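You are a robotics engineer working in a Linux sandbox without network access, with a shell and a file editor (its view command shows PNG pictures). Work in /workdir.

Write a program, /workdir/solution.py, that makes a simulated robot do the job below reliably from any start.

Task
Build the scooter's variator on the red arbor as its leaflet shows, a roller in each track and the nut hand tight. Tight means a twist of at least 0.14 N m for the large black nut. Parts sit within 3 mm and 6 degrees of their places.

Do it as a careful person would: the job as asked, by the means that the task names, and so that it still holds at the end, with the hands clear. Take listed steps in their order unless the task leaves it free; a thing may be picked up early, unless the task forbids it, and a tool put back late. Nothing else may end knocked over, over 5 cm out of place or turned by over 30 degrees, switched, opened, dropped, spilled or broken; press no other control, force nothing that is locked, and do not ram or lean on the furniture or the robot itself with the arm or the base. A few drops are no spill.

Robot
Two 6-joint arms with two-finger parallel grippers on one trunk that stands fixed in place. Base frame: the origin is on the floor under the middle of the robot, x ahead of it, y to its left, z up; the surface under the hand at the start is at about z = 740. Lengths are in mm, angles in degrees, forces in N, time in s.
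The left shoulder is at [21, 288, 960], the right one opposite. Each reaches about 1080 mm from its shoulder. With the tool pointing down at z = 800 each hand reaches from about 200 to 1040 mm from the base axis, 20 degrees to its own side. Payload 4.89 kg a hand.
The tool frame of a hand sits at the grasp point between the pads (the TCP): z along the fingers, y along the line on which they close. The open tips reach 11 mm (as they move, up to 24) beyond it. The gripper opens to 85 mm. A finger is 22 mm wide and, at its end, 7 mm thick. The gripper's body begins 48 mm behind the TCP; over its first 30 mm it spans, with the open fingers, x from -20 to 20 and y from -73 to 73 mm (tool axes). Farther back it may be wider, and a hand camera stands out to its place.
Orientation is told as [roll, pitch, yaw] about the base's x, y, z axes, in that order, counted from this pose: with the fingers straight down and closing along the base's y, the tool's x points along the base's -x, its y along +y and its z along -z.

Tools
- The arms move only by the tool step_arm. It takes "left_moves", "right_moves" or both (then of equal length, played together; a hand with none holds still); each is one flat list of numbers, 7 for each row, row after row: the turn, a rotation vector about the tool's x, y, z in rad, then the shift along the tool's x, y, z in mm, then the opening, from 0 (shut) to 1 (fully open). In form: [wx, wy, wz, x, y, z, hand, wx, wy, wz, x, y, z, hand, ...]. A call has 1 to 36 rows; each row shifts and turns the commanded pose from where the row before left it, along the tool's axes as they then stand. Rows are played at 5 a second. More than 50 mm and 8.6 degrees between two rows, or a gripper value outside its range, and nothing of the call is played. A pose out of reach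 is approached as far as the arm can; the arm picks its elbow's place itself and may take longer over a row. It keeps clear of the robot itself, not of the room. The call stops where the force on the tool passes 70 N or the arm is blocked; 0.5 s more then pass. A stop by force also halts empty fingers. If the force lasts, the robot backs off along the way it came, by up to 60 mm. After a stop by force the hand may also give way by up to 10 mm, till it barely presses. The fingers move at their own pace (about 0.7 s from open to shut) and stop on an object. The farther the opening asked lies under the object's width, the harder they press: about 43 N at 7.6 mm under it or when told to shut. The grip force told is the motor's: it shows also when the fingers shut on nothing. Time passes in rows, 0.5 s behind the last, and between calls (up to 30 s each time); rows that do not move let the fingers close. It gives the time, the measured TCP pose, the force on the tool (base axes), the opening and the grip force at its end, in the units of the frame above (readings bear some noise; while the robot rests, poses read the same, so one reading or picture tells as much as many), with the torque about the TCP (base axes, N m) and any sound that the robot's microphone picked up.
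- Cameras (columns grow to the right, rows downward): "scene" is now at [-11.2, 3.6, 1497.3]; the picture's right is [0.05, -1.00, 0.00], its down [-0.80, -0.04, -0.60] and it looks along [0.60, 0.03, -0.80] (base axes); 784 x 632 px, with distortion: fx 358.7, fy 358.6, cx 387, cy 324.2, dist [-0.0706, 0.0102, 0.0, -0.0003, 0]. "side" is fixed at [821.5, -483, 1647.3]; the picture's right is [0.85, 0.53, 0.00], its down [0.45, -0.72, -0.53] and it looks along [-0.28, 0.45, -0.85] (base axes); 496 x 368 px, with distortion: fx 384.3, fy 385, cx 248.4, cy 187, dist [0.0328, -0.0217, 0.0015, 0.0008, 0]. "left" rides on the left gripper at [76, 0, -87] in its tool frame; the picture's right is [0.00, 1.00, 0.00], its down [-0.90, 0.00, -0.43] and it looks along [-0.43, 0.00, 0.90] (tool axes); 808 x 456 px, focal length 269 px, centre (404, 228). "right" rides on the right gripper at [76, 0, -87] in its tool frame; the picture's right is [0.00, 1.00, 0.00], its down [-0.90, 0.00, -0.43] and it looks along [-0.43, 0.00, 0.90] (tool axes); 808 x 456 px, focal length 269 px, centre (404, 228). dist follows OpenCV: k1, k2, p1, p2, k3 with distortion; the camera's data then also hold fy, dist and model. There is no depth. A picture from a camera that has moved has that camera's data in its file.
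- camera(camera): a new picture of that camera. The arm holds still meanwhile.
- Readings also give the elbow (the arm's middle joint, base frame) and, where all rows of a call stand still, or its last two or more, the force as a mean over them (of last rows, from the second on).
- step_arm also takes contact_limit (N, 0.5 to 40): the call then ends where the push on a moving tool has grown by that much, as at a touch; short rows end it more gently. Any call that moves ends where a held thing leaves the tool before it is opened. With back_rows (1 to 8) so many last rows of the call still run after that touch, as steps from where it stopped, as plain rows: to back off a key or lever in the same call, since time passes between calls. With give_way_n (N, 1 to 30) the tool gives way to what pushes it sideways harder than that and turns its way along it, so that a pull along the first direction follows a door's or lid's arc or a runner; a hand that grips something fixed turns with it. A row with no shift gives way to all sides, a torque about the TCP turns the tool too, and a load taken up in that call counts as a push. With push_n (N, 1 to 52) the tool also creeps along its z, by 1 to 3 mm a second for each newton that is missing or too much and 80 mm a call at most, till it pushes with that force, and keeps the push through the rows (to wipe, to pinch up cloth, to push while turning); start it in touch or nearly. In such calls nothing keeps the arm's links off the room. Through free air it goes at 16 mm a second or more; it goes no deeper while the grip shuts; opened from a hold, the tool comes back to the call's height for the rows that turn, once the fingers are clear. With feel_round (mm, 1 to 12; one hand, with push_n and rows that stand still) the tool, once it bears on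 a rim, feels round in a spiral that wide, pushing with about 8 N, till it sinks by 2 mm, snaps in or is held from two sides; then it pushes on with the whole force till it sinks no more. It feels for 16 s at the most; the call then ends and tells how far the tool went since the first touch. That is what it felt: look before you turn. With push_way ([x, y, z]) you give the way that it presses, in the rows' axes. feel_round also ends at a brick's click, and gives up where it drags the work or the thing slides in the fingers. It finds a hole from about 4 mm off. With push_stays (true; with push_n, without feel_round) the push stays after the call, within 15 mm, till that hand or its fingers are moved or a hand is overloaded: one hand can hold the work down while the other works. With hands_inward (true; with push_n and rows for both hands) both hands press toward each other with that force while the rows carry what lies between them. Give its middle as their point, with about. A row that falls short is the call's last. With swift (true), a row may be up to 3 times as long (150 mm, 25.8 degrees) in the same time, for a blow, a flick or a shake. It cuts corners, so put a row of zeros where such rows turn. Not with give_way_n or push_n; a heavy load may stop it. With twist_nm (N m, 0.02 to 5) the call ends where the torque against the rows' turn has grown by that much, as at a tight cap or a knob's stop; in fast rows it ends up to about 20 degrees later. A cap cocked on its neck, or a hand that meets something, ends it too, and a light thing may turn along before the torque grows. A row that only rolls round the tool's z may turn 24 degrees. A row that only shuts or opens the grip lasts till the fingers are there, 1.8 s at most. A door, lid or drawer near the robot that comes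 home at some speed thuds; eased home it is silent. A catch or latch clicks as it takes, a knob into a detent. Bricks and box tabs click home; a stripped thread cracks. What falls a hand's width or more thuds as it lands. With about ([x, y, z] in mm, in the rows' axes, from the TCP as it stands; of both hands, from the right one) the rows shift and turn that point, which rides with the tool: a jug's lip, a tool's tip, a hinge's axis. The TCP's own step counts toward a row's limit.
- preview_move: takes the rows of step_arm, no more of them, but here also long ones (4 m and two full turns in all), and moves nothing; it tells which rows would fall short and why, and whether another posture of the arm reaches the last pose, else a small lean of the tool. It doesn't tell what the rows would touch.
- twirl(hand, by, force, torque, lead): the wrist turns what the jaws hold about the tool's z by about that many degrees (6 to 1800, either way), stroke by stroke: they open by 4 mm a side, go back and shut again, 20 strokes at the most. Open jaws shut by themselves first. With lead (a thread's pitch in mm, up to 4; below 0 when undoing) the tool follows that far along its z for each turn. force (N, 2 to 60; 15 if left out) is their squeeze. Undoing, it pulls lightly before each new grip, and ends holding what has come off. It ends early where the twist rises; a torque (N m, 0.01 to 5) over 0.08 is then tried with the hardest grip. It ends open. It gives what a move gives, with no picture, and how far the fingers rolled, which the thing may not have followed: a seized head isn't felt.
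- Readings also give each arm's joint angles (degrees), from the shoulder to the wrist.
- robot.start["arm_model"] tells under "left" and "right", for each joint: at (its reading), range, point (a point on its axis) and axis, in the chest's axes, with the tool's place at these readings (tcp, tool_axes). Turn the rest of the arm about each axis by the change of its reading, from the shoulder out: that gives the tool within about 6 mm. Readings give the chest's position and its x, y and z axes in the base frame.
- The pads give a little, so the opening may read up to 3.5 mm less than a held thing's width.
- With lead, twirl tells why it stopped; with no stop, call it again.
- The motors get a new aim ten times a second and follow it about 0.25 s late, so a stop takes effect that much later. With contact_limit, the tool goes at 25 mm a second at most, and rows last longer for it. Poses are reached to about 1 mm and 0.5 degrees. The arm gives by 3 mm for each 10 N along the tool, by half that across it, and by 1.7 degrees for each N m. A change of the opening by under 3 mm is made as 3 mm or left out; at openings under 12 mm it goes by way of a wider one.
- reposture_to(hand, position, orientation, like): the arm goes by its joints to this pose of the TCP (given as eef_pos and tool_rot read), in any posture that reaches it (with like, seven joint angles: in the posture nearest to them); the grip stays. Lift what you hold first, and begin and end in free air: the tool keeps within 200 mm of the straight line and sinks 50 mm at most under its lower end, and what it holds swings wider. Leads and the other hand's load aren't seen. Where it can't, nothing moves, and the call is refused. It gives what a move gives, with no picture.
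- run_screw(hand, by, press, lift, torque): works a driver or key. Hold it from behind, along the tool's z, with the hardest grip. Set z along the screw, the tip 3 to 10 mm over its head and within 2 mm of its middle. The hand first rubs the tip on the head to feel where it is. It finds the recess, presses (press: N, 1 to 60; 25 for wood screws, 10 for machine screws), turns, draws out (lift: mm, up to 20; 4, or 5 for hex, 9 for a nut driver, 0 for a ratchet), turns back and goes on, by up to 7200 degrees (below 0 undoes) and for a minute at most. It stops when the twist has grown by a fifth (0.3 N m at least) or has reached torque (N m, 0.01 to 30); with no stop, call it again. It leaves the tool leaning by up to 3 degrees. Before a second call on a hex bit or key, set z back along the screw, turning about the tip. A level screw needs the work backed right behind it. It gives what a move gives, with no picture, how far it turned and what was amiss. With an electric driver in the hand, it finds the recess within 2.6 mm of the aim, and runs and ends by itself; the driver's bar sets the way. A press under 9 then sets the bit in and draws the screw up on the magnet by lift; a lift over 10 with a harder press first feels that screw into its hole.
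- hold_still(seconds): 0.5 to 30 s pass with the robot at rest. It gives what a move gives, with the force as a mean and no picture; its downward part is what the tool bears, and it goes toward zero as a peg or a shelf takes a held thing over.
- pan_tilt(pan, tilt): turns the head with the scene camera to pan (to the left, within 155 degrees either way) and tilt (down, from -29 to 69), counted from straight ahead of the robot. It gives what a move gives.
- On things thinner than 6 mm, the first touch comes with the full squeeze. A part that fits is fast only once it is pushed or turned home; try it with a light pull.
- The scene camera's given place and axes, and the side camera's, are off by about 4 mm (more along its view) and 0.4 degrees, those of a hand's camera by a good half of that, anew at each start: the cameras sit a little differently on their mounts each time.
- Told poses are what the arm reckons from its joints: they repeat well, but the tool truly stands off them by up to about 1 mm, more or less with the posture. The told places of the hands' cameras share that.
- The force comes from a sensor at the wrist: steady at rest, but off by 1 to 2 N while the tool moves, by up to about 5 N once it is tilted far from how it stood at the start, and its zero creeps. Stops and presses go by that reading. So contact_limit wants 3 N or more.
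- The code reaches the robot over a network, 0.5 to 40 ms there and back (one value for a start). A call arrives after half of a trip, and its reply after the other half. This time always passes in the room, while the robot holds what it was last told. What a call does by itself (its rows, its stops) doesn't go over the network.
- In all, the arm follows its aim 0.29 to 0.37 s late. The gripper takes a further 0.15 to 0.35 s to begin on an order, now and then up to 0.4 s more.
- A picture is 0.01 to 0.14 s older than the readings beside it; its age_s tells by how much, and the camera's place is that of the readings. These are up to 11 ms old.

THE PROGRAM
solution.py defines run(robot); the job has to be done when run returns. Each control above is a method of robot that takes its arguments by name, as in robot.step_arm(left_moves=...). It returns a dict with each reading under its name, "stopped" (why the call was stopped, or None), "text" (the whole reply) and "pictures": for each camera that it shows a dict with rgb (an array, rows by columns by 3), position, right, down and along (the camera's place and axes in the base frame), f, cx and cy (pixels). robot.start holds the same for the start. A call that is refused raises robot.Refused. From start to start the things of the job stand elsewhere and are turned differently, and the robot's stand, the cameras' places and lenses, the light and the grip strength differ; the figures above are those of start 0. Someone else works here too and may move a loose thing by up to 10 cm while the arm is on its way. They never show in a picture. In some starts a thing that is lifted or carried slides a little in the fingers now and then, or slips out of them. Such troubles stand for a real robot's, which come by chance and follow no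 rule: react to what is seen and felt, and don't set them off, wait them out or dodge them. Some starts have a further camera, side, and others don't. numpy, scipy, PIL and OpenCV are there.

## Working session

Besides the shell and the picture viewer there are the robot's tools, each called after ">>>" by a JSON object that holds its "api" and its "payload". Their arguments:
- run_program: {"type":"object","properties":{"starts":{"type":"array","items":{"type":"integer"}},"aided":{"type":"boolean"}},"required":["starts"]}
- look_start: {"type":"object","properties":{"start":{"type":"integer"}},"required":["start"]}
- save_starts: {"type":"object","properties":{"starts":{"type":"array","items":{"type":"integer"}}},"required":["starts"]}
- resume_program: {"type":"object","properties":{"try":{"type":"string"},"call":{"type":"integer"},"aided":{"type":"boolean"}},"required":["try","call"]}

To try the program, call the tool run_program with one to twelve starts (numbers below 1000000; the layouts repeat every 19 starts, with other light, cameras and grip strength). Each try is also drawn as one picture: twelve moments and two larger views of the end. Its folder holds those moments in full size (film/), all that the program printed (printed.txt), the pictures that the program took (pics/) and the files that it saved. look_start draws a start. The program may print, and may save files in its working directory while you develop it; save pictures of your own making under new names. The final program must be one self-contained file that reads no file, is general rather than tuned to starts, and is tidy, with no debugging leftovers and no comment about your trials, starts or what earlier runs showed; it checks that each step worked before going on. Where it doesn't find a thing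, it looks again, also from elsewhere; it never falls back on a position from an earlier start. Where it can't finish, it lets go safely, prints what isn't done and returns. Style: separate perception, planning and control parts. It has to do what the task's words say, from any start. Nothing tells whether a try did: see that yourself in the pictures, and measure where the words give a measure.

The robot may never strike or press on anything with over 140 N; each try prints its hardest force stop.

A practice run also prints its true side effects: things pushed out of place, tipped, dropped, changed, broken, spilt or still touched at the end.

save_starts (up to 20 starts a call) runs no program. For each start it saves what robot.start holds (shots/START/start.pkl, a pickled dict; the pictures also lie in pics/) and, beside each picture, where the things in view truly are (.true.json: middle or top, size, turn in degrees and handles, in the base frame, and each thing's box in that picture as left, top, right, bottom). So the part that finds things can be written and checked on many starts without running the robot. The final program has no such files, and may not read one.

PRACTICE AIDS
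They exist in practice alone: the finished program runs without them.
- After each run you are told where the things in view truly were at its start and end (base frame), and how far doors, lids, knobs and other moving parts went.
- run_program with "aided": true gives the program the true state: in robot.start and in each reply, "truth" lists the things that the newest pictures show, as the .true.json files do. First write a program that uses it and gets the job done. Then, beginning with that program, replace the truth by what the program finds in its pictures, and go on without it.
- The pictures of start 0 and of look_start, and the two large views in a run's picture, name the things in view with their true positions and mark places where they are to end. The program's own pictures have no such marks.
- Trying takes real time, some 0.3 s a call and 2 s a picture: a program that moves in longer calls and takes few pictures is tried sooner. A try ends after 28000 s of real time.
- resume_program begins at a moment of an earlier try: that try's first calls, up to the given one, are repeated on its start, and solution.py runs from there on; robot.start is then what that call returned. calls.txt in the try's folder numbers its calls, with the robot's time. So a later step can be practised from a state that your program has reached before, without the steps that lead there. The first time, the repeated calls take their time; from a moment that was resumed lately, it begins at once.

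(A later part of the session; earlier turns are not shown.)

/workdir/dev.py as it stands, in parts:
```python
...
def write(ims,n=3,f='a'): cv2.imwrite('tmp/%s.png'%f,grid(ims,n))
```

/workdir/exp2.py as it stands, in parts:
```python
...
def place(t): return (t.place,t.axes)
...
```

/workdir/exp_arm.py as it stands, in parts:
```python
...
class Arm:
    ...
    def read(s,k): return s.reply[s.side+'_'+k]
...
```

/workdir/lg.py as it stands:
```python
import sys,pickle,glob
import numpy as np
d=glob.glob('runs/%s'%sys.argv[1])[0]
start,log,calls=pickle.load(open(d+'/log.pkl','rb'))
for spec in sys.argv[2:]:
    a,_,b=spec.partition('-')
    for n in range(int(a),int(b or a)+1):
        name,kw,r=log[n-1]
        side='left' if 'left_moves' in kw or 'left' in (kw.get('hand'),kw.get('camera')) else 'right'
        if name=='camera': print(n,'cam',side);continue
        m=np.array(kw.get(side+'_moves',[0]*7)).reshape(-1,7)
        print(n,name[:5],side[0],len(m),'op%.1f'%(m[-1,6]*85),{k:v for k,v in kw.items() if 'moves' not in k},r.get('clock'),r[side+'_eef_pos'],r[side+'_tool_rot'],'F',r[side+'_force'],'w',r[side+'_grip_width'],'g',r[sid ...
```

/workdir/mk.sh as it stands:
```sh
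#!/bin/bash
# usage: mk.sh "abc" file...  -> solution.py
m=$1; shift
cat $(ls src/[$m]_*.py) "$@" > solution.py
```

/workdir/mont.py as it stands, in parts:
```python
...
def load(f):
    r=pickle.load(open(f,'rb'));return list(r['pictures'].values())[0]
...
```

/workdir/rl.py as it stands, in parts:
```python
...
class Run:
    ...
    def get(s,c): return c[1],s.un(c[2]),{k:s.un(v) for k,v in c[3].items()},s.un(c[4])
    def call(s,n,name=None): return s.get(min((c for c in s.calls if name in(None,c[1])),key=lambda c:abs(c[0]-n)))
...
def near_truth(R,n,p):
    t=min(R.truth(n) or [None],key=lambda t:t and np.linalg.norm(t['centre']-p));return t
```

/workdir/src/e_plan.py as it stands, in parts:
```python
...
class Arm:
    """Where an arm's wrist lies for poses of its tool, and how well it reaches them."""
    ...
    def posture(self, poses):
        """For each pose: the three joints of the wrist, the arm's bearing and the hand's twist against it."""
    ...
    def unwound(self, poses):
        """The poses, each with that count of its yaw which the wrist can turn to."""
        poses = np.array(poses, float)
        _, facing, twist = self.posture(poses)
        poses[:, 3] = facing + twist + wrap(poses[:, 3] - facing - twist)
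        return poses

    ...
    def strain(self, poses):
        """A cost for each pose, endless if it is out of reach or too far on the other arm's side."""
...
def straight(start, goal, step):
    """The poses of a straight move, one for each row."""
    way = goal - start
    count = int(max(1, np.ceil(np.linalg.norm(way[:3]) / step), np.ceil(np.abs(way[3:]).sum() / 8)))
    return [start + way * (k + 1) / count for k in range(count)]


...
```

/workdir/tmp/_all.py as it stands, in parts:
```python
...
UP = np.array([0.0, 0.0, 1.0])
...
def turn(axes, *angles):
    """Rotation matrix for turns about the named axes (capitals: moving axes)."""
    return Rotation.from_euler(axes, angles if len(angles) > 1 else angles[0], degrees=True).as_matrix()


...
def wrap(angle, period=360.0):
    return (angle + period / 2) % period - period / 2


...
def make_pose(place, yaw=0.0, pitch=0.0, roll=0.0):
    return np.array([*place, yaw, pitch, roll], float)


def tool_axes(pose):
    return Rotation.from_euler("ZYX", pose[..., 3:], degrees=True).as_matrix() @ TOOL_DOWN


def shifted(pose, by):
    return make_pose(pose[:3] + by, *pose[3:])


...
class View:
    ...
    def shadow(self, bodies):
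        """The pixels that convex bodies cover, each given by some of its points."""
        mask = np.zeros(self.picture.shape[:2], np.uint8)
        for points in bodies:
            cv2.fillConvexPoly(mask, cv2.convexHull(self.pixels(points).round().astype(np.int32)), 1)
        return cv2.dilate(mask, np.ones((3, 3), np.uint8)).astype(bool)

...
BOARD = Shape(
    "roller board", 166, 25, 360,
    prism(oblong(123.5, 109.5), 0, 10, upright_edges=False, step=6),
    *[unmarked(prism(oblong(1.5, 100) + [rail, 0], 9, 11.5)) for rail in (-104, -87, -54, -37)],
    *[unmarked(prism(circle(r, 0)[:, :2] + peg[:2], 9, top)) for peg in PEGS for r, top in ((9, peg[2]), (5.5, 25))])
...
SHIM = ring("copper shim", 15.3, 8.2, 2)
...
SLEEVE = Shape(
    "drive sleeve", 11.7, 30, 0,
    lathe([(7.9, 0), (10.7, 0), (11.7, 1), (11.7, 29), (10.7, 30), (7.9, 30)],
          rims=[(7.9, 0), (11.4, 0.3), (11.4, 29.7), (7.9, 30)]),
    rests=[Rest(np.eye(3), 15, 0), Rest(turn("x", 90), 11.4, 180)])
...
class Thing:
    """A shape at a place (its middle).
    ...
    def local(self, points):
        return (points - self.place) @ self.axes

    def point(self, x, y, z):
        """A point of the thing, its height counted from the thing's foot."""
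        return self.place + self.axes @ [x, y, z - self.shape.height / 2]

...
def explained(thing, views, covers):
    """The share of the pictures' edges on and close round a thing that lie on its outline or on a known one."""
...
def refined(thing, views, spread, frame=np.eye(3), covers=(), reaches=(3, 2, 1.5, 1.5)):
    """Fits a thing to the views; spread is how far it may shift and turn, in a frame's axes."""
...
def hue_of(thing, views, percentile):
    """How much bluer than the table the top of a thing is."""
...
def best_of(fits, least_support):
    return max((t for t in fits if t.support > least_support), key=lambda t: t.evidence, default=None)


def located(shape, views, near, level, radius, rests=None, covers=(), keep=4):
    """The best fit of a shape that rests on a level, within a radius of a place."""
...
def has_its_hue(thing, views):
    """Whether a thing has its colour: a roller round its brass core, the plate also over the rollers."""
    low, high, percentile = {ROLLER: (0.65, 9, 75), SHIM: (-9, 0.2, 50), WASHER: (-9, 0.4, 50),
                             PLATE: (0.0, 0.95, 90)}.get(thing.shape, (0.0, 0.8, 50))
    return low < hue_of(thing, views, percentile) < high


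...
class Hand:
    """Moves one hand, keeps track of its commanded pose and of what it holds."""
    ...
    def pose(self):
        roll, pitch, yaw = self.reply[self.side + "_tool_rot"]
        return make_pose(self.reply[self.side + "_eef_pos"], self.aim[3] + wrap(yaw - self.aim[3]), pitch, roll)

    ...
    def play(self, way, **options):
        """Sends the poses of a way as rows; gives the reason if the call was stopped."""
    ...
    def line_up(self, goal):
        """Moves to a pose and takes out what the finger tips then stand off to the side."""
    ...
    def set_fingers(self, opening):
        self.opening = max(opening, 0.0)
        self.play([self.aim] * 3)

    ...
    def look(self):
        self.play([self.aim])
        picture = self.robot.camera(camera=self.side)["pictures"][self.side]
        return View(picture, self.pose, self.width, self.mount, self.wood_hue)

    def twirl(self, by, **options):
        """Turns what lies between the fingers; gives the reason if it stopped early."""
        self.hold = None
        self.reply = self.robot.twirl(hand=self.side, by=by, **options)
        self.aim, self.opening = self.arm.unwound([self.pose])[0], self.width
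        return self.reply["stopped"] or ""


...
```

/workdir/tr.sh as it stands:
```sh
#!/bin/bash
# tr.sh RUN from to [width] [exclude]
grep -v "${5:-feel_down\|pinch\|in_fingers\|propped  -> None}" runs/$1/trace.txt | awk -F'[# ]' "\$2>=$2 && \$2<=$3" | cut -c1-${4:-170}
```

```bash
cd /workdir && cat t23.py; ./tr.sh 028_start117 0 700 150 "feel_down\|pinch\|in_fingers\|propped  -> None\|check_hold\|pick\|read_st" | grep -v "> <roller" | cut -c1-130| head -70; ./tr.sh 028_start114 570 700 100
```

```text
from rl import *

R=Run(sys.argv[1]);n=int(sys.argv[2])
print([c[0] for c in R.calls if c[1]=='Survey'])
_,a,_,_=R.call(n,'Survey')
sv=Survey(a[0])
_,b,_,_=R.call(n-30,'read_stack')
st=b[0]
board=Survey(R.get([c for c in R.calls if c[1]=='Survey'][0])[1][0]).board()
known=[*st.things,board]
known+=sv.large_parts([s for s in LARGE if not st.parts[s]],known)
cl=sv.clutter(known)
spots=sv.small_spots(known)
t=sv.mosaic([body for thing in known for body in tall_bodies(thing)])
im=np.clip(np.dstack([t[...,2]+t[...,1]+t[...,0],t[...,2],t[...,2]+t[...,1]])*70+150,0,255).astype(np.uint8)
im2=np.dstack([sv.bare*120,sv.table*80,np.clip(cl-TABLE,0,255)]).astype(np.uint8)
ims=[]
for i in(im,im2):
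    i=cv2.resize(i,None,fx=2,fy=2)[::-1,::-1].copy()
    for s in spots:
        r,c=cells(s.place);p=(i.shape[1]-2*int(c),i.shape[0]-2*int(r))
        cv2.circle(i,p,14,(0,255,255),1);cv2.putText(i,'%.1f %.1f'%(s.merit,s.hue[0]),(p[0]+14,p[1]),0,0.4,(0,0,255) if len(ims)==0 else (255,255,255),1)
    ims.append(i)
cv2.imwrite('tmp/a.png',ims[0]);cv2.imwrite('tmp/b.png',cv2.resize(ims[1],None,fx=.6,fy=.6))
for s in sorted(spots,key=lambda s:-s.merit): print(s.place,s.hue.round(2),round(s.merit,1))
#2 survey_table []
#59   find_fixtures  -> None [<arbor [599.7, -45.8, 811.2] y6.7 l0.0 s0.74> <arbor [599.9, -46.0, 811.5] y6.6 l0.0 s0.70> <board [
#59 do_step [face]
#66   examine [[759.3, -200.3]] -> <shim [757.5, -199.6, 758.8] y-2.0 l0.0 s0.69 ~pper shim[0.5, 0.4, -1.2] y-81 t0> 
#72   examine [[775.3, -302.6]] -> <washer [773.9, -302.0, 759.8] y-1.9 l0.0 s0.65 ~ld washer[0.9, -0.0, -0.2] y-81 t0> 
#122   examine [[772.0, -370.0]] -> <piece [770.1, -367.1, 758.1] y117.1 l0.0 s0.60 ~ide piece[0.1, -0.1, -0.9] y116 t0> 
#129   examine [[458.0, -318.0]] -> <piece [458.9, -318.5, 748.6] y-37.9 l0.1 s0.72 ~ide piece[-0.1, -0.5, -0.4] y-38 t0> 
#136   examine [[470.0, -192.0]] -> <piece [469.6, -193.3, 748.4] y-78.3 l0.1 s0.58 ~ide piece[0.6, -0.3, -0.6] y-78 t0> 
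#143   examine [[418.0, -122.0]] -> <nut [418.3, -121.6, 746.4] y50.8 l0.1 s0.69> 
#151   examine [[820.0, -408.0]] -> None 
#159   examine [[602.0, -518.0]] -> None 
#167   examine [[516.0, 26.0]] -> None 
#174   examine [[624.0, -48.0]] -> None 
#174 survey_table []
#214   examine [[1026.0, -346.0]] -> None 
#222   examine [[598.0, -456.0]] -> None 
#230   examine [[820.0, -410.0]] -> None 
#238   examine [[800.0, -548.0]] -> None 
#246   examine [[748.0, -554.0]] -> None 
#253   examine [[620.0, -32.0]] -> None 
#260   examine [[618.0, -64.0]] -> None 
#267   examine [[582.0, -64.0]] -> None 
#274   examine [[453.5, 44.4, 755.9]] -> <face [453.3, 45.0, 756.3] y-2.9 l0.0 s0.83 ~lley face[0.3, 0.0, -0.7] y-160 t0> 
#298 do_step [shim]
#305   examine [[757.5, -199.6, 758.8]] -> <shim [758.0, -200.2, 759.0] y0.1 l0.0 s0.66 ~pper shim[1.0, -0.2, -1.0] y-81 t0> 
#337 do_step [sleeve]
#337 survey_table []
#384   examine [[878.0, 170.0]] -> None 
#392   examine [[846.0, 162.0]] -> None 
#399   examine [[670.0, -8.0]] -> None 
#399   examine [[1016.0, -302.0]] -> None 
#407   examine [[794.0, 142.0]] -> None 
#416   examine [[820.0, 158.0]] -> None 
#422   examine [[666.0, 458.0]] -> None 
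#429   examine [[654.0, 412.0]] -> None 
#429 survey_table []
#478   examine [[820.0, 146.0]] -> None 
#487   examine [[808.0, -558.0]] -> None 
#494   examine [[852.0, -270.0]] -> None 
#500   examine [[762.0, -24.0]] -> None 
#507   examine [[760.0, -158.0]] -> None 
#514   examine [[560.0, -188.0]] -> None 
#521   examine [[556.0, -272.0]] -> None 
#528   examine [[376.0, 270.0]] -> None 
#528 survey_table []
#575   examine [[688.0, 392.0]] -> None 
#582   examine [[654.0, -174.0]] -> None 
#590   examine [[688.0, -566.0]] -> None 
#598   examine [[768.0, -436.0]] -> None 
#606   examine [[820.0, -406.0]] -> None 
#614   examine [[730.0, -416.0]] -> None 
#622   examine [[594.0, -602.0]] -> None 
#630   examine [[714.0, -504.0]] -> None 
#606   examine [[592.0, -188.0]] -> <roller [590.4, -189.0, 758.7] y35.1 l0.0 s0.64 ~er weight[-0.6,
#606   examine [[358.0, -436.0]] -> None 
#614   examine [[670.0, -536.0]] -> None 
#622   examine [[606.0, -480.0]] -> None 
#630   examine [[612.0, -136.0]] -> None 
#637   examine [[728.0, 224.0]] -> None 
#645   examine [[518.0, -36.0]] -> None 
#653   examine [[686.0, -446.0]] -> None 
#660   examine [[644.0, -396.0]] -> None 
#667   examine [[590.4, -189.0, 758.7]] -> <roller [590.8, -188.8, 758.6] y32.0 l0.0 s0.61 ~er weigh
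#667 pick [{r [590.8, -188.8, 783.2, 32.0, 0.0] w14/28 c0.0 f0}]
#682   check_hold  -> [0.2 0.0] <roller [593.1, -38.8, 854.2] y-88.3 l0.0 s0.63 ~er weight[0.1, 0.2,
#693   read_stack  -> [] [<roller [567.1, -24.5, 830.6] y-147.0 l1.7 s0.53 ~er weight[-0.9, 0.5, -0.
```

```bash
cd /workdir && cat pv.py && python3 pv.py 028_start117:151:819,-407,751 028_start117:230:819,-407,751 028_start114:607:357,-436,749; ./tr.sh 028_start114 600 981 100 | grep "\[3[56].\.0, -4"; python3 - <<'EOF'
from rl import *
for r,n in(('028_start117',151),('028_start117',230),('028_start117',606)):
    R=Run(r);_,a,kw,res=R.call(n,'recognised')
    print(n,[s.name for s in a[0]],[v.pose.round().tolist() for v in a[1]],a[2:4])
    t=located(SLEEVE,a[1],a[2],740,12);print(t.place,t.support,t.lean,hue_of(t,a[1],50),explained(t,a[1],[]))
EOF
```

```text
# pv.py RUN:n[:x,y,z] ...  crops of the pictures at (or before) call n
from rl import *
ims=[];Rs={}
W=int(os.environ.get('W',300))
for a in sys.argv[1:]:
    r,n,*p=a.split(':');n=int(n);R=Rs.setdefault(r,Run(r))
    while R.log[n-1][0]!='camera': n-=1
    side=R.log[n-1][1]['camera'];pic=dict(R.log[n-1][2]['pictures'][side]);pic['rgb']=R.rgb(n,side)
    q=R.log[n-2][2];pose=make_pose(q[side+'_eef_pos'],*q[side+'_tool_rot'][::-1])
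    v=View(pic,pose,q[side+'_grip_width'])
    c=eval(p[0]) if p else (404,228)
    ims.append(draw(v,[],c,W,W,max(1,round(450/W)) if W<=225 else 1.5,'%s #%d y%d'%(r[-4:],n,pose[3])))
write(ims,int(os.environ.get('N',3)))
#606   examine [[358.0, -436.0]] -> None 
#745   examine [[356.0, -436.0]] -> None 
#879   examine [[356.0, -436.0]] -> None 
151 ['roller', 'copper shim', 'gold washer', 'slide piece', 'drive sleeve', 'nut'] [[820.0, -409.0, 806.0, -30.0, 0.0, 0.0], [820.0, -409.0, 806.0, 60.0, -0.0, 0.0]] [array([ 820., -408.]), [740.0]]
[ 818.61739806 -406.66804588  751.55846164] 0.4412788408536105 89.95078427872694 0.2758257985115051 0.3126183345381941
230 ['roller', 'copper shim', 'gold washer', 'slide piece', 'drive sleeve', 'nut'] [[820.0, -410.0, 805.0, 60.0, 0.0, 0.0], [820.0, -410.0, 810.0, -30.0, 0.0, 0.0]] [array([ 820., -410.]), [740.0]]
[ 818.86662066 -406.59339907  751.70984184] 0.41882037955744544 89.99392322351021 0.2515811324119568 0.31226572448302453
606 ['roller', 'copper shim', 'gold washer', 'slide piece', 'drive sleeve', 'nut'] [[819.0, -406.0, 806.0, 45.0, -0.0, 0.0], [819.0, -406.0, 813.0, -45.0, -0.0, 0.0]] [array([ 820., -406.]), [740.0]]
[ 818.86305788 -406.91781318  750.87650028] 0.4519686274509804 89.94963660176991 0.2632656395435333 0.3777392559043678
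```

View /workdir/tmp/a.png

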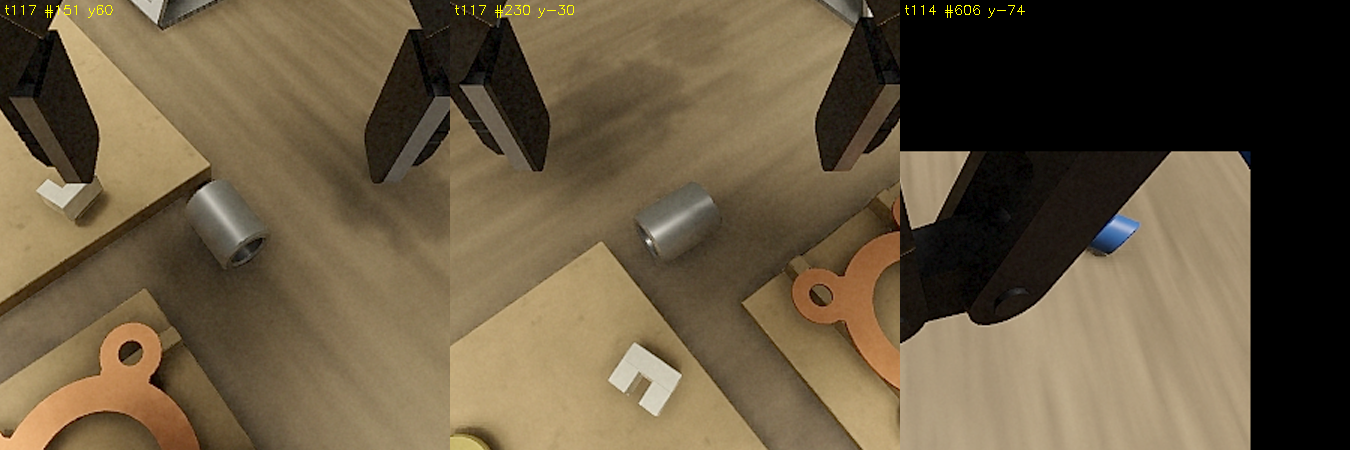

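```bash
cd /workdir && cat > t.py <<'EOF'
from rl import *
R=Run('028_start114')
arm=Arm(R.start,'right')
print(arm.pivot,arm.span,arm.offset,arm.link,arm.hand)
for x,y in((357,-436),(330,-400),(330,-300),(330,-200),(300,-100),(380,-300),(400,-436),(300,-600)):
    poses=arm.unwound([make_pose([x,y,z],0,p) for z,p in((806,0),(900,0),(806,20),(806,35),(770,0))])
    print(x,y,np.linalg.norm(arm.posture(poses)[0][:,2]-arm.pivot,axis=1).round(),arm.strain(poses).round(1))
print(R.start['arm_model']['right']['range'])
EOF
python3 t.py; python3 t23.py 028_start114 740 | head -5
```

```text
[  59.9 -419.9  960. ] 816.9650601392293 133.9963361991288 99.98490070996417 241.99466070211355
357 -436 [188. 246. 281. 346. 174.] [inf 0.1 0.  0.  inf]
330 -400 [161. 227. 255. 320. 145.] [inf  0.  0.  0. inf]
330 -300 [186. 245. 276. 338. 171.] [inf  0.  0.  0. inf]
330 -200 [238. 287. 318. 376. 228.] [0. 0. 0. 0. 0.]
300 -100 [291. 331. 355. 405. 282.] [0.1 0.1 0.  0.  0.1]
380 -300 [232. 281. 323. 387. 221.] [0. 0. 0. 0. 0.]
400 -436 [230. 280. 324. 390. 219.] [0. 0. 0. 0. 0.]
300 -600 [190. 248. 265. 321. 176.] [inf 0.2 0.1 0.1 inf]
[[-170.0, 170.0], [-95.0, 112.0], [0.0, 0.0], [2.0, 164.0], [-66.0, 273.0], [-170.0, 170.0], [-175.0, 175.0]]
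[40, 600, 745, 830, 919]
[536.  -8.] [-0.59  0.73] 4.0
[ 590. -460.] [ 0.44 -0.48] 4.0
[ 590. -430.] [ 0.44 -0.48] 3.9
[560. -44.] [-0.95  1.04] 3.9
```

View /workdir/tmp/b.png

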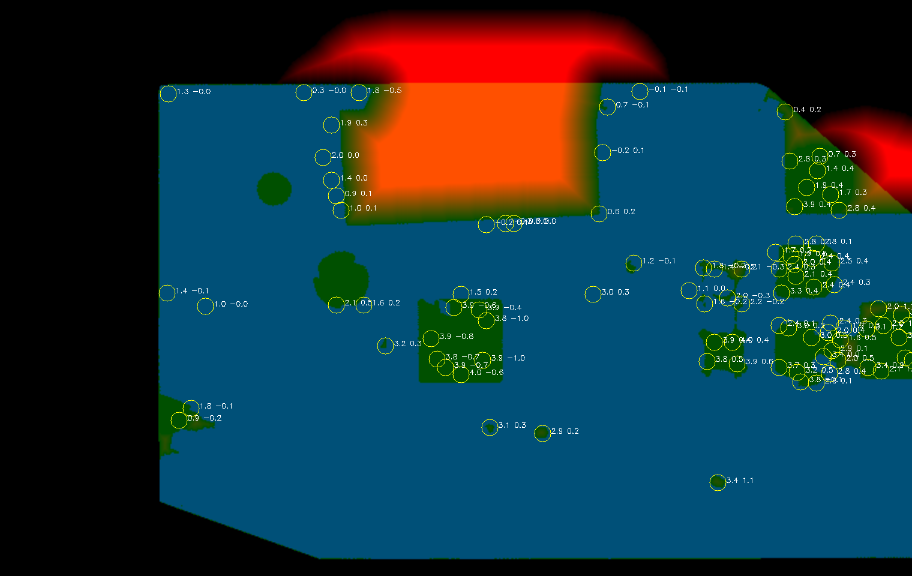

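```bash
cd /workdir && cat > t36.py <<'EOF'
from rl import *
def stands_out(thing,views):
    ins,out=[],[]
    for v in views:
        m=v.shadow([thing.edges]).astype(np.uint8)
        e=cv2.erode(m,np.ones((5,5),np.uint8))>0;d=(cv2.dilate(m,np.ones((13,13),np.uint8))>0)&~(cv2.dilate(m,np.ones((3,3),np.uint8))>0)
        h=cv2.GaussianBlur(v.hues,(0,0),1)
        ins+=list(h[e&~v.hidden]);out+=list(h[d&~v.hidden])
    if not ins or not out: return 0,0
    return np.percentile(ins,25)-np.percentile(out,75),np.percentile(ins,50)-np.percentile(out,50)
rows=[]
for d in sorted(sum((glob.glob('runs/%s*'%a) for a in sys.argv[2:]),[])):
    R=Run(d[5:])
    for c in R.calls:
        if c[1]!='recognised' or (c[4] is not None and c[4][4]>0.52): continue
        _,a,kw,res=R.get(c);shapes,views,near,levels,covers=a
        if max(levels)>800: continue
        fits=[located(s,views,near,l,12,covers=covers) for s in shapes for l in levels]
        t=best_of([t for t in fits if has_its_hue(t,views)],0.25)
        if not t: continue
        tr=near_truth(R,c[0],t.place);ok=tr is not None and np.linalg.norm(tr['centre']-t.place)<8
        rows.append((d[5:],c[0],t.shape.name,t.place.round(),t.support,explained(t,views,covers),*stands_out(t,views),(tr['name'],tr['tilt']) if ok else None,res is not None))
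pickle.dump(rows,open('tmp/so%s.pkl'%sys.argv[1],'wb'))
EOF
(timeout 560 python3 t36.py a 028 &  timeout 560 python3 t36.py b 027 026; wait); python3 - <<'EOF'
import pickle
rows=pickle.load(open('/workdir/tmp/soa.pkl','rb'))+pickle.load(open('/workdir/tmp/sob.pkl','rb'))
print(len(rows))
for r in sorted(rows,key=lambda r:-r[6]):
    if not r[9] and (r[6]>0.0 or r[8]): print(r[0][2:].replace('_start',':'),r[1],r[2][-6:],r[3],'s%.2f e%.2f o%.2f %.2f'%r[4:8],r[8])
import numpy as np
for n in set(r[2] for r in rows):
    v=[r[6] for r in rows if r[9] and r[2]==n]
    if v: print(n,len(v),np.percentile(v,[0,10,50]).round(2))
EOF
```

```text
153
7:106 235  piece [674. -60. 758.] s0.41 e0.60 o0.22 0.65 ('cream slide piece', 90)
8:117 151 sleeve [ 819. -407.  752.] s0.44 e0.31 o0.21 0.37 ('steel drive sleeve', 90)
8:117 230 sleeve [ 819. -407.  752.] s0.42 e0.31 o0.20 0.37 ('steel drive sleeve', 90)
8:117 606 sleeve [ 819. -407.  751.] s0.45 e0.38 o0.19 0.35 ('steel drive sleeve', 90)
8:112 153 nut [ 848. -278.  750.] s0.35 e0.52 o0.11 0.38 None
8:114 653 r shim [ 683. -443.  742.] s0.30 e0.43 o0.07 0.26 None
8:116 79  piece [ 561. -113.  748.] s0.32 e0.43 o0.07 0.28 None
6:9 1380 washer [ 662. -113.  741.] s0.31 e0.53 o-0.52 -0.33 ('gold washer', 31)
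drive sleeve 9 [0.15 0.15 0.2 ]
slide piece 57 [-0.32  0.04  0.08]
gold washer 1 [-0.58 -0.58 -0.58]
```

```bash
cd /workdir && cat > t37.py <<'EOF'
# pinches on rings on their pegs
import sys,glob,pickle,re,numpy as np
rows=[]
for d in sorted(glob.glob('runs/02[2-9]*')+glob.glob('runs/03*')):
    try: start,log,*_=pickle.load(open(d+'/log.pkl','rb'))
    except Exception: continue
    T=open(d+'/trace.txt').read()
    for m in re.finditer(r'#(\d+)   pinch \[(29.8|26.2)\] -> (\w+)',T):
        n=int(m.group(1));kw,r=log[n-1][1:];side='left' if 'left_moves' in kw else 'right'
        p=np.array(r[side+'_eef_pos']);k=n
        while log[k-1][0]!='camera':k-=1
        t=min(log[k-1][2].get('truth') or [None],key=lambda t:t and np.linalg.norm(t['centre']-p+[0,0,20]))
        if not t or not 757<t['centre'][2]<763: continue
        yaw=r[side+'_tool_rot'][2];a=np.radians(yaw);e=(t['centre']-p)[:2]
        rows.append((d[5:],n,m.group(2),m.group(3),n-k,p[2],(yaw-t['yaw'])%45,e@[np.cos(a),np.sin(a)],e@[-np.sin(a),np.cos(a)],r[side+'_grip_width'],r[side+'_grip_force']))
for w in('29.8','26.2'):
    rs=[r for r in rows if r[2]==w];print(w,len(rs),'z',np.percentile([r[5] for r in rs],[0,50,100]))
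    for r in sorted(rs,key=lambda r:r[6]):
        if r[3]=='False' or w=='29.8' and r[0]>'027': print(r[0],r[1],r[3],r[4],'z%.1f a%.0f x%.1f y%.1f w%.1f g%.0f'%r[5:])
EOF
python3 t37.py; python3 lg.py 028_start111 200-205
```

```text
29.8 94 z [778.  779.6 783.8]
027_start108 220 True 5 z779.8 a2 x-0.3 y-0.3 w30.8 g23
028_start105 278 True 7 z778.9 a3 x-0.4 y0.3 w30.8 g22
028_start111 201 True 3 z779.6 a4 x0.2 y0.1 w30.8 g18
028_start115 222 True 4 z779.9 a4 x-0.6 y-0.3 w30.8 g43
028_start106 220 True 3 z778.1 a6 x-0.2 y-0.0 w30.7 g19
028_start112 226 True 3 z779.8 a7 x-0.5 y0.4 w30.8 g24
027_start102 224 True 5 z779.9 a9 x-1.7 y0.3 w30.4 g20
028_start110 246 True 5 z779.9 a9 x-0.0 y0.9 w30.4 g32
027_start106 311 True 8 z778.7 a10 x-0.9 y-0.5 w30.4 g19
027_start103 315 True 5 z779.4 a11 x-0.0 y0.7 w30.4 g27
027_start100 313 True 5 z779.7 a12 x-0.5 y0.7 w30.2 g22
028_start105 275 True 4 z778.8 a12 x-0.3 y0.4 w30.0 g16
028_start116 204 True 3 z779.6 a12 x-1.0 y0.2 w30.0 g21
028_start117 316 True 8 z779.4 a12 x-1.2 y-0.1 w30.0 g20
027_start109 260 True 3 z780.0 a14 x-0.1 y0.4 w30.0 g18
027_start101 226 True 4 z779.2 a14 x-0.7 y0.9 w28.8 g19
028_start118 236 True 3 z779.5 a16 x0.3 y0.1 w28.8 g20
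028_start113 202 True 4 z780.7 a17 x0.3 y0.9 w28.8 g19
028_start114 242 True 3 z780.0 a17 x-0.4 y-0.3 w28.8 g17
027_start108 223 True 8 z779.7 a18 x-0.4 y-0.3 w28.8 g20
027_start104 260 True 5 z780.0 a19 x-0.2 y-1.4 w28.9 g18
028_start105 281 True 10 z778.8 a20 x-0.2 y0.4 w28.8 g18
028_start116 207 True 6 z779.6 a20 x-1.0 y0.3 w28.9 g20
027_start102 227 True 8 z779.8 a20 x-1.7 y1.0 w28.4 g20
028_start110 249 True 8 z779.9 a20 x0.2 y0.9 w28.9 g24
028_start111 204 False 6 z779.6 a20 x0.1 y0.1 w24.1 g0
028_start115 225 True 7 z779.9 a21 x-0.6 y0.0 w28.8 g25
028_start106 226 True 9 z778.0 a21 x-0.2 y-0.1 w28.8 g19
027_start100 316 True 8 z779.9 a22 x-0.6 y1.0 w28.8 g21
027_start109 263 True 6 z780.1 a22 x-0.0 y0.4 w28.5 g19
027_start103 318 True 8 z779.3 a23 x0.2 y0.7 w28.8 g22
027_start107 247 True 4 z779.1 a23 x-0.6 y0.7 w28.4 g16
028_start117 319 True 11 z779.2 a24 x-1.4 y-0.8 w28.3 g19
028_start112 232 True 9 z779.0 a24 x-0.2 y0.3 w28.3 g19
027_start106 314 True 11 z778.6 a25 x-0.7 y-0.3 w28.5 g19
028_start112 229 True 6 z779.9 a35 x-0.7 y0.2 w30.4 g24
028_start106 223 True 6 z778.0 a36 x-0.1 y-0.2 w30.4 g19
027_start106 308 True 5 z778.7 a40 x-0.7 y-0.7 w30.7 g20
028_start117 313 True 5 z779.2 a40 x-1.2 y-0.3 w30.8 g23
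028_start118 221 False 4 z783.8 a45 x0.5 y-0.8 w24.8 g0
26.2 60 z [778.7 780.  781.7]
200 step_ r 15 op39.8 {'contact_limit': 4.5} 340.2 [732.8, -187.1, 779.6] [0.0, 0.0, 4.7] F [0.7, 1.8, 0.2] w 40.3 g 0.2  
201 step_ r 3 op24.3 {} 341.9 [732.8, -187.1, 779.6] [0.0, 0.0, 4.7] F [0.9, 1.9, 0.3] w 30.8 g 18.1  
202 step_ r 3 op39.8 {} 343.7 [732.8, -187.1, 779.6] [0.0, 0.0, 4.7] F [0.8, 1.9, 0.2] w 40.0 g 0.1  
203 step_ r 3 op39.8 {} 344.9 [732.8, -187.1, 779.6] [0.0, 0.0, 21.5] F [0.6, 1.2, 0.6] w 40.0 g 0.0  
204 step_ r 3 op24.3 {} 346.6 [732.9, -187.1, 779.6] [0.0, 0.0, 21.5] F [0.9, 0.9, 0.3] w 24.1 g 0.0  
205 step_ r 3 op39.8 {} 348.3 [732.9, -187.2, 779.6] [0.0, 0.0, 21.5] F [0.8, 0.8, 0.5] w 40.0 g 0.1  
```

```bash
cd /workdir && cat x_ring.py; tail -30 runs/022_start13/printed.txt | cut -c1-150; ls -d runs/020* runs/021*; tail -32 runs/020*/printed.txt | cut -c1-150; python3 lg.py 028_start111 304-310; grep -n "^ *28[0-2]\b" runs/028_start111/calls.txt | cut -c1-100
```

```text
_build=Job.build
def build(self):
    c=self.hand.robot.start['truth'][0]['centre']
    if c[:2]==[519,95]:
        _build(self)
        hand=self.hand;nut=self.stack.parts[NUT][0]
        g=mounting_grasps(nut,[hand.arm],self.terrain(nut))[0]
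        self.travel(shifted(g.pose,30*UP),opening=g.opening);hand.feel_down(g.pose[2])
        for k in range(4):
            r=hand.twirl(-900,force=20,lead=-1.75,torque=1.0);note('RES',r,hand.width,hand.reply[hand.side+'_grip_force'],hand.reply['text'][-500:])
            if hand.reply[hand.side+'_grip_force']>4: break
        hand.opening=11;hand.rise(30);note('RES',hand.width,hand.reply[hand.side+'_grip_force']);hand.look()
        return
    if c[:2]!=[571,137]: return _build(self)
    self.park(); self.hand=self.hands['left']; self.find_fixtures()
    self.add_small_parts()
    for shape in (SHIM,):
        self.take(shape); thing=self.put_down()
        for pitch,press,d,ax in [(p,*o) for p in(8,20,35,55) for o in((1,-4.5,9),(3,-4.5,9),(3,-4.5,12),(7,-4.5,11),(3,-8,11))]+[(0,14,-4.5,0),(0,14,-9,0)]:
            try:
                thing=self.inspected(thing)
                hand=self.use('right');w=30.6
                goal=with_tips_at(np.array([*thing.place[:2],TABLE]),w+5,0,pitch)
                X=tool_axes(goal)[:,0];X=X*-np.sign(X[2]+1e-9)
                goal=shifted(goal,-X*ax)
                self.travel(shifted(goal,20*UP),opening=w+5);hand.line_up(shifted(goal,8*UP))
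                hand.feel_down(goal[2]-6,step=1.0,limit=3)
                st=lambda:'z%.1f F%.1f w%.1f g%.1f'%(hand.pose[2]-goal[2],hand.reply['right_force'][2],hand.width,hand.reply['right_grip_force'])
                hand.play([shifted(hand.aim,-press*UP)])
                s=[st()]
                hand.set_fingers(w+d);s.append(st())
                try:
                    hand.move(at_height(hand.aim,goal[2]+15),1.5);s.append(st())
                    hand.move(shifted(hand.aim,[0,60,0]),30);hand.move(shifted(hand.aim,[0,-60,0]),30);s.append(st())
                except Setback: s.append('X'+st())
                hand.look()
                tr=[(t['centre'],t['tilt']) for t in TRUTH['now'] if shape.name[-4:] in t['name']]
                note('RES',pitch,press,d,ax,' | '.join(s),tr)
                if hand.reply['right_grip_force']>2: hand.move(at_height(hand.aim,goal[2]+1.5),4)
                hand.set_fingers(w+12);hand.rise(30)
            except Setback as e:
                if not any(t.shape is shape for t in self.loose): self.search()
                thing=next(t for t in self.loose if t.shape is shape)
Job.build=build
Not done: pulley face, copper shim, drive sleeve, roller cup, roller, ramp plate, slide piece, starter gear, gold washer, nut, tightening the nut
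calls 487 real 732 cpu 35 {'ste': 624, 'cam': 65} setbacks 16
runs/020_start1
runs/020_start13
runs/021_start0
runs/021_start1
runs/021_start13
runs/021_start2
runs/021_start3
runs/021_start4
304 step_ r 14 op39.8 {'contact_limit': 4.5} 495.6 [758.9, -176.4, 775.3] [-0.2, -0.1, 34.9] F [1.3, 1.3, 0.8] w 40.3 g 0.0  
305 step_ r 1 op39.8 {} 496.5 [759.2, -176.6, 772.3] [-0.1, -0.1, 34.9] F [0.6, 0.9, 2.3] w 40.3 g 0.1  
306 step_ r 3 op24.3 {} 498.4 [759.4, -176.3, 773.7] [-0.1, -0.3, 34.9] F [1.3, 3.0, 5.9] w 28.0 g 17.5  
307 step_ r 1 op24.3 {} 499.3 [759.4, -176.3, 773.7] [-0.1, -0.3, 34.9] F [1.4, 2.9, 5.7] w 28.0 g 17.5  
308 cam right
309 step_ r 2 op24.3 {} 500.3 [758.4, -177.1, 790.9] [0.1, -0.1, 34.9] F [0.8, 1.0, -0.2] w 19.6 g 0.0 stopped in row 2 (right hand): the held thing left the tool; the commanded pose is now the 
310 step_ r 3 op24.3 {} 501.6 [758.6, -177.2, 791.0] [0.2, -0.1, 34.9] F [1.2, 0.7, -0.3] w 24.9 g 0.0  
280:280 460.3 s step_arm
281:281 460.3 s camera
282:282 464.1 s step_armtail: option used in invalid context -- 3
```

```bash
cd /workdir && cp runs/028_start111/log.pkl tmp/l111.pkl && cat > x_shim.py <<'EOF'

import pickle
class Rb:
    def __init__(s,r):
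        s.r=r;s.start={**pickle.load(open('/workdir/tmp/l111.pkl','rb'))[0],**r.start}
    def __getattr__(s,n): return getattr(s.r,n)
def run(robot):
    robot=Rb(robot);hand=Hand(robot,'right');out=open('res.txt','w')
    def truth():
        t=[t for t in robot.camera(camera='right')['truth'] if 'shim' in t['name']][0];return np.array(t['centre'],float),t['yaw'],t['tilt']
    def go(goal,step=30,**o):
        w=straight(hand.aim,goal,step)
        for k in range(0,len(w),36): s=hand.play(w[k:k+36],**o)
        return s
    for x,y,p in [(x,y,p) for y in(-436,-300) for p in(0,20) for x in(380,350,320,290,260)]:
        a=hand.aim;rows=[]
        for b in(make_pose([500,y,900],0,p),make_pose([x,y,770],0,p)):
            ax=tool_axes(a);rows+=[*Rotation.from_matrix(ax.T@tool_axes(b)).as_rotvec(),*((b-a)[:3]@ax),1];a=b
        r=robot.preview_move(right_moves=[float(v) for v in rows])
        print(x,y,p,round(float(np.linalg.norm(hand.arm.posture(np.array([b]))[0][0,2]-hand.arm.pivot))),r.get('every row is in reach') or r['text'][:160].replace('\n',' '),file=out)
    st=lambda:'z%.1f F%.1f w%.1f g%.1f'%(hand.pose[2],hand.reply['right_force'][2],hand.width,hand.reply['right_grip_force'])
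    for off,press,cmd in [(22.5,p,c) for p in(0,2) for c in(30,29.5,29,28.5,28,27.3)]+[(0,1,c) for c in(32,31.5,31,30.5,30)]+[(22.5,1,-3),(22.5,1,-8)]:
        c,yaw,tilt=truth()
        goal=make_pose([c[0],c[1],750+23],wrap(yaw+off,45))
        hand.opening=36;go(shifted(goal,10*UP))
        go(shifted(goal,-6*UP),1.0,contact_limit=3)
        hand.play([shifted(hand.aim,-press*UP)])
        s=[st()]
        if cmd<0:
            s.append(hand.twirl(-20,force=-cmd,lead=-1));hand.opening=hand.width-0.6
        else: hand.set_fingers(cmd)
        s.append(st())
        s.append(go(shifted(goal,15*UP),1.5)[:18]+st())
        c2,_,tilt=truth()
        if c2[2]>755:
            go(shifted(hand.aim,[-50,0,0]));go(shifted(hand.aim,[50,0,0]));s.append('UP '+st()+str(truth()))
            go(shifted(goal,1*UP),4)
        print(off,press,cmd,' | '.join(s),(c2-c),file=out,flush=True)
        hand.set_fingers(45);go(shifted(goal,30*UP))
EOF
./mk.sh a-g x_shim.py
```

```text
(no output)
```

>>> {"api": "resume_program", "payload": {"try": "028_start111", "call": 280, "aided": true}}

```text
start 111: the program crashed; ended at 688 s after 179 calls; force stops 0; side effects: none; picture: runs/029_start111/film.png
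truly, at the start (base frame, mm): vaned pulley face middle [498.0, 125.0, 757.0], turned -108.0 degrees; ribbed roller cup middle [528.0, 353.0, 760.0], turned 42.0 degrees; notched ramp plate middle [669.0, 135.0, 746.0], turned 10.0 degrees; starter gear middle [731.0, 337.0, 745.0], turned -178.0 degrees; wide copper shim middle [733.0, -187.0, 760.0], turned -89.0 degrees; steel drive sleeve middle [746.0, -102.0, 755.0], turned 78.0 degrees; gold washer middle [734.0, -290.0, 760.0], turned -89.0 degrees; blue roller weight middle [555.0, -194.0, 759.0], turned 1.0 degrees; blue roller weight middle [556.0, -264.0, 759.0], turned 1.0 degrees; blue roller weight middle [557.0, -334.0, 759.0], turned 1.0 degrees; blue roller weight middle [605.0, -194.0, 759.0], turned 1.0 degrees; blue roller weight middle [606.0, -264.0, 759.0], turned 1.0 degrees; blue roller weight middle [607.0, -334.0, 759.0], turned 1.0 degrees; cream slide piece middle [433.0, -23.0, 749.0], turned 71.0 degrees; cream slide piece middle [759.0, 50.0, 749.0], turned 86.0 degrees; cream slide piece middle [733.0, -3.0, 749.0], turned 6.0 degrees
truly, at the end (base frame, mm): vaned pulley face middle [604.0, -29.0, 793.0], turned -97.0 degrees; ribbed roller cup middle [528.0, 353.0, 760.0], turned 42.0 degrees; notched ramp plate middle [669.0, 135.0, 746.0], turned 10.0 degrees; starter gear middle [731.0, 337.0, 745.0], turned -178.0 degrees; wide copper shim middle [758.0, -182.0, 751.0], turned -34.0 degrees; steel drive sleeve middle [746.0, -102.0, 755.0], turned 78.0 degrees; gold washer middle [734.0, -290.0, 760.0], turned -89.0 degrees; blue roller weight middle [555.0, -194.0, 759.0], turned 1.0 degrees; blue roller weight middle [556.0, -264.0, 759.0], turned 1.0 degrees; blue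 roller weight middle [557.0, -334.0, 759.0], turned 1.0 degrees; blue roller weight middle [605.0, -194.0, 759.0], turned 1.0 degrees; blue roller weight middle [606.0, -264.0, 759.0], turned 1.0 degrees; blue roller weight middle [607.0, -334.0, 759.0], turned 1.0 degrees; cream slide piece middle [433.0, -23.0, 749.0], turned 71.0 degrees; cream slide piece middle [759.0, 50.0, 749.0], turned 86.0 degrees; cream slide piece middle [733.0, -3.0, 749.0], turned 6.0 degrees
Traceback (most recent call last):
  File "solution.py", line 2155, in run
    s.append(go(shifted(goal,15*UP),1.5)[:18]+st())
             ~~^^^^^^^^^^^^^^^^^^^^^^^^^
  File "solution.py", line 2135, in go
    for k in range(0,len(w),36): s=hand.play(w[k:k+36],**o)
                                   ~~~~~~~~~^^^^^^^^^^^^^^^
  File "solution.py", line 1543, in play
    self.reply = self.robot.step_arm(**{self.side + "_moves": [float(v) for v in rows]}, **options)
                 ~~~~~~~~~~~~~~~~~~~^^^^^^^^^^^^^^^^^^^^^^^^^^^^^^^^^^^^^^^^^^^^^^^^^^^^^^^^^^^^^^^
Refused: -0.007058823529411764 is not a number from 0 to 1
```

```bash
cd /workdir && cat runs/029*/res.txt | cut -c1-220
```

```text
380 -436 0 198 every row is in reach
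350 -436 0 166 every row is in reach
320 -436 0 134 right hand would fall short: row 2 (row 2: the arm would meet the robot's body; short by 14.0 mm and 0.0 degrees; no clear posture reaches the last pose from he
290 -436 0 102 right hand would fall short: row 2 (row 2: the arm would meet the robot's body; short by 45.0 mm and 0.0 degrees; another posture of the arm reaches the last po
260 -436 0 72 right hand would fall short: row 2 (row 2: the arm would meet the robot's body; short by 71.0 mm and 0.0 degrees; another posture of the arm reaches the last po
380 -436 20 294 every row is in reach
350 -436 20 263 every row is in reach
320 -436 20 231 every row is in reach
290 -436 20 200 every row is in reach
260 -436 20 168 every row is in reach
380 -300 0 221 every row is in reach
350 -300 0 191 every row is in reach
320 -300 0 162 every row is in reach
290 -300 0 133 right hand would fall short: row 2 (row 2: the arm would meet the robot's body; short by 17.0 mm and 0.0 degrees; no clear posture reaches the last pose from he
260 -300 0 105 right hand would fall short: row 2 (row 2: the arm would meet the robot's body; short by 45.0 mm and 0.0 degrees; another posture of the arm reaches the last po
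380 -300 20 313 every row is in reach
350 -300 20 283 every row is in reach
320 -300 20 254 every row is in reach
290 -300 20 225 every row is in reach
260 -300 20 196 every row is in reach
22.5 0 30 z773.0 F0.5 w36.4 g0.1 | z773.7 F1.9 w30.5 g0.8 | z788.2 F-0.7 w30.5 g0.1 [0. 0. 0.]
22.5 0 29.5 z773.0 F0.2 w36.4 g0.0 | z773.5 F1.6 w29.7 g0.1 | z788.1 F-0.8 w29.7 g0.0 [0. 0. 0.]
22.5 0 29 z773.0 F0.4 w36.4 g0.1 | z773.7 F1.9 w29.7 g0.5 | z788.1 F-0.9 w29.7 g0.1 [0. 0. 0.]
22.5 0 28.5 z772.9 F0.3 w36.4 g0.2 | z773.5 F1.7 w28.8 g0.9 | z787.9 F-0.3 w28.3 g0.1 [0. 0. 0.]
22.5 0 28 z773.0 F0.6 w36.4 g0.1 | z773.5 F2.1 w28.8 g0.5 | z787.9 F-0.5 w28.3 g0.1 [0. 0. 0.]
22.5 0 27.3 z772.8 F0.1 w36.4 g0.1 | z773.6 F2.4 w28.0 g1.2 | z788.4 F0.0 w27.7 g0.1 [0. 0. 0.]
22.5 2 30 z772.9 F4.5 w36.4 g0.1 | z773.5 F5.8 w29.1 g2.0 | z787.6 F-0.6 w28.3 g0.1 [0. 0. 0.]
22.5 2 29.5 z772.8 F4.8 w36.4 g0.0 | z773.6 F6.2 w28.0 g3.7 | z787.6 F-0.2 w30.0 g0.0 [ 0. -1.  0.]
22.5 2 29 z773.0 F4.6 w36.4 g0.1 | z773.6 F5.1 w29.1 g0.0 | z788.1 F-0.9 w29.1 g0.0 [0. 0. 0.]
22.5 2 28.5 z772.7 F4.3 w36.4 g0.0 | z773.5 F6.1 w28.0 g3.8 | z787.7 F-1.3 w29.1 g0.0 [0. 0. 0.]
22.5 2 28 z772.8 F4.0 w36.4 g0.0 | z773.7 F5.3 w28.3 g0.1 | z787.8 F-1.0 w28.3 g0.0 [0. 0. 0.]
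22.5 2 27.3 z772.7 F4.3 w36.4 g0.1 | z773.9 F6.5 w28.0 g3.6 | z787.8 F-0.9 w26.3 g0.1 [0. 0. 0.]
0 1 32 z772.8 F3.1 w36.4 g0.0 | z773.2 F4.6 w32.8 g0.0 | z788.5 F-0.8 w32.8 g0.0 [0. 0. 0.]
0 1 31.5 z772.9 F2.4 w36.1 g0.0 | z773.3 F3.8 w30.5 g4.3 | z788.0 F-0.6 w32.5 g0.1 [-1.  0.  0.]
0 1 31 z772.9 F2.4 w36.4 g0.0 | z773.3 F3.3 w30.5 g3.9 | z788.5 F-0.8 w31.1 g0.0 [0. 0. 0.]
0 1 30.5 z772.8 F2.4 w36.4 g0.1 | z774.4 F5.6 w28.8 g4.0 | stopped in row 7 (z781.3 F-0.6 w30.5 g0.0 [0. 0. 0.]
0 1 30 z772.8 F2.6 w36.4 g0.1 | z773.4 F3.9 w30.5 g4.2 | z788.5 F-1.2 w28.3 g0.0 [0. 0. 0.]
```

```bash
cd /workdir; grep find_fix runs/028_start111/trace.txt | grep -o "<board[^>]*>" ; python3 - <<'EOF'
t=open('x_shim.py').read()
i=t.index('    for x,y,p in');j=t.index("    st=lambda");k=t.index('    for off,press')
t=t[:i]+t[j:k]+'''    L=pickle.load(open('/workdir/tmp/l111.pkl','rb'))[2]
    v=[c for c in L if c[1]=='recognised'][-1][2][1][0];hand.mount,hand.wood_hue=v[5],v[6]
    def see(c):
        vs=[]
        for yaw in(-90,0,150):
            hand.opening=85;go(make_pose([c[0],c[1],820],yaw));vs.append(hand.look())
        return vs
    c,_,_=truth();vs=see(c)
    board=refined(Thing(BOARD,np.array([651.,-263,752.5]),turn('z',0.7)),vs,[2,2,.5,0,0,1]);print(board.place,board.yaw,board.support,file=out)
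    n=board.axes[:,0]
    for d,yaw0,spin in((8,0,0),(6.5,0,0),(5,0,0),(5,0,15),(5,0,15),(3.5,0,0),(3.5,0,15),(3.5,0,15),(2,0,0),(2,0,15),(-4,0,0)):
        c,yaw,tilt=truth()
        if c[2]<750: break
        s=located(SHIM,see(c),c,750,6)
        goal=make_pose([*s.place[:2],752+23.6],0);to=board.point(123.5-d,60,10)
        hand.opening=0;go(shifted(goal,15*UP));hand.set_fingers(0)
        go(shifted(goal,-6*UP),1.5,contact_limit=3);hand.play([shifted(hand.aim,-2*UP)]);r=[st()]
        go(make_pose([*to[:2],hand.aim[2]],spin),6);r.append(st()+str(hand.reply['right_force']))
        go(shifted(hand.aim,20*UP),5)
        s=located(SHIM,see(to),to,750,8);dd=123.5-board.local(s.place)[0]
        r.append('d %.1f miss %s %s'%(dd,(s.place-to).round(1),truth()))
        if d>0:
            goal=make_pose(s.place+n*(dd+11.8)+UP*(23.5-4.5),board.yaw)
            hand.opening=40;go(shifted(goal,15*UP));hand.line_up(shifted(goal,12*UP))
            go(goal,1.5,contact_limit=3);r.append(st())
            hand.set_fingers(23);r.append(st())
            r.append(go(shifted(goal,15*UP),8)[:18]+st());c2=truth();r.append(str(c2))
            if c2[0][2]>756:
                go(shifted(hand.aim,[0,60,20]));go(shifted(hand.aim,[0,-60,-20]));r.append('UP '+st()+str(truth()))
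                go(shifted(goal,-n*12+15*UP));go(shifted(goal,-n*12+4*UP),4)
            hand.set_fingers(45);go(shifted(hand.aim,30*UP))
        print(d,' | '.join(r),file=out,flush=True)
'''
open('x_shim.py','w').write(t)
EOF
./mk.sh a-g x_shim.py
```

```text
<board [649.6, -264.4, 753.0] y0.7 l0.6 s0.87>
```

>>> {"api": "resume_program", "payload": {"try": "028_start111", "call": 280, "aided": true}}

```text
start 111: the program ran to its end; ended at 1062 s after 385 calls; force stops 0; side effects: none; picture: runs/030_start111/film.png
truly, at the start (base frame, mm): vaned pulley face middle [498.0, 125.0, 757.0], turned -108.0 degrees; ribbed roller cup middle [528.0, 353.0, 760.0], turned 42.0 degrees; notched ramp plate middle [669.0, 135.0, 746.0], turned 10.0 degrees; starter gear middle [731.0, 337.0, 745.0], turned -178.0 degrees; wide copper shim middle [733.0, -187.0, 760.0], turned -89.0 degrees; steel drive sleeve middle [746.0, -102.0, 755.0], turned 78.0 degrees; gold washer middle [734.0, -290.0, 760.0], turned -89.0 degrees; blue roller weight middle [555.0, -194.0, 759.0], turned 1.0 degrees; blue roller weight middle [556.0, -264.0, 759.0], turned 1.0 degrees; blue roller weight middle [557.0, -334.0, 759.0], turned 1.0 degrees; blue roller weight middle [605.0, -194.0, 759.0], turned 1.0 degrees; blue roller weight middle [606.0, -264.0, 759.0], turned 1.0 degrees; blue roller weight middle [607.0, -334.0, 759.0], turned 1.0 degrees; cream slide piece middle [433.0, -23.0, 749.0], turned 71.0 degrees; cream slide piece middle [759.0, 50.0, 749.0], turned 86.0 degrees; cream slide piece middle [733.0, -3.0, 749.0], turned 6.0 degrees
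truly, at the end (base frame, mm): vaned pulley face middle [604.0, -29.0, 793.0], turned -97.0 degrees; ribbed roller cup middle [528.0, 353.0, 760.0], turned 42.0 degrees; notched ramp plate middle [669.0, 135.0, 746.0], turned 10.0 degrees; starter gear middle [731.0, 337.0, 745.0], turned -178.0 degrees; wide copper shim middle [794.0, -202.0, 741.0], turned 67.0 degrees; steel drive sleeve middle [746.0, -102.0, 755.0], turned 78.0 degrees; gold washer middle [734.0, -290.0, 760.0], turned -89.0 degrees; blue roller weight middle [556.0, -194.0, 759.0], turned 1.0 degrees; blue roller weight middle [556.0, -264.0, 759.0], turned 1.0 degrees; blue roller weight middle [557.0, -334.0, 759.0], turned 1.0 degrees; blue roller weight middle [606.0, -194.0, 759.0], turned 1.0 degrees; blue roller weight middle [606.0, -264.0, 759.0], turned 1.0 degrees; blue roller weight middle [607.0, -334.0, 759.0], turned 1.0 degrees; cream slide piece middle [433.0, -23.0, 749.0], turned 71.0 degrees; cream slide piece middle [759.0, 50.0, 749.0], turned 86.0 degrees; cream slide piece middle [733.0, -3.0, 749.0], turned 6.0 degrees
```

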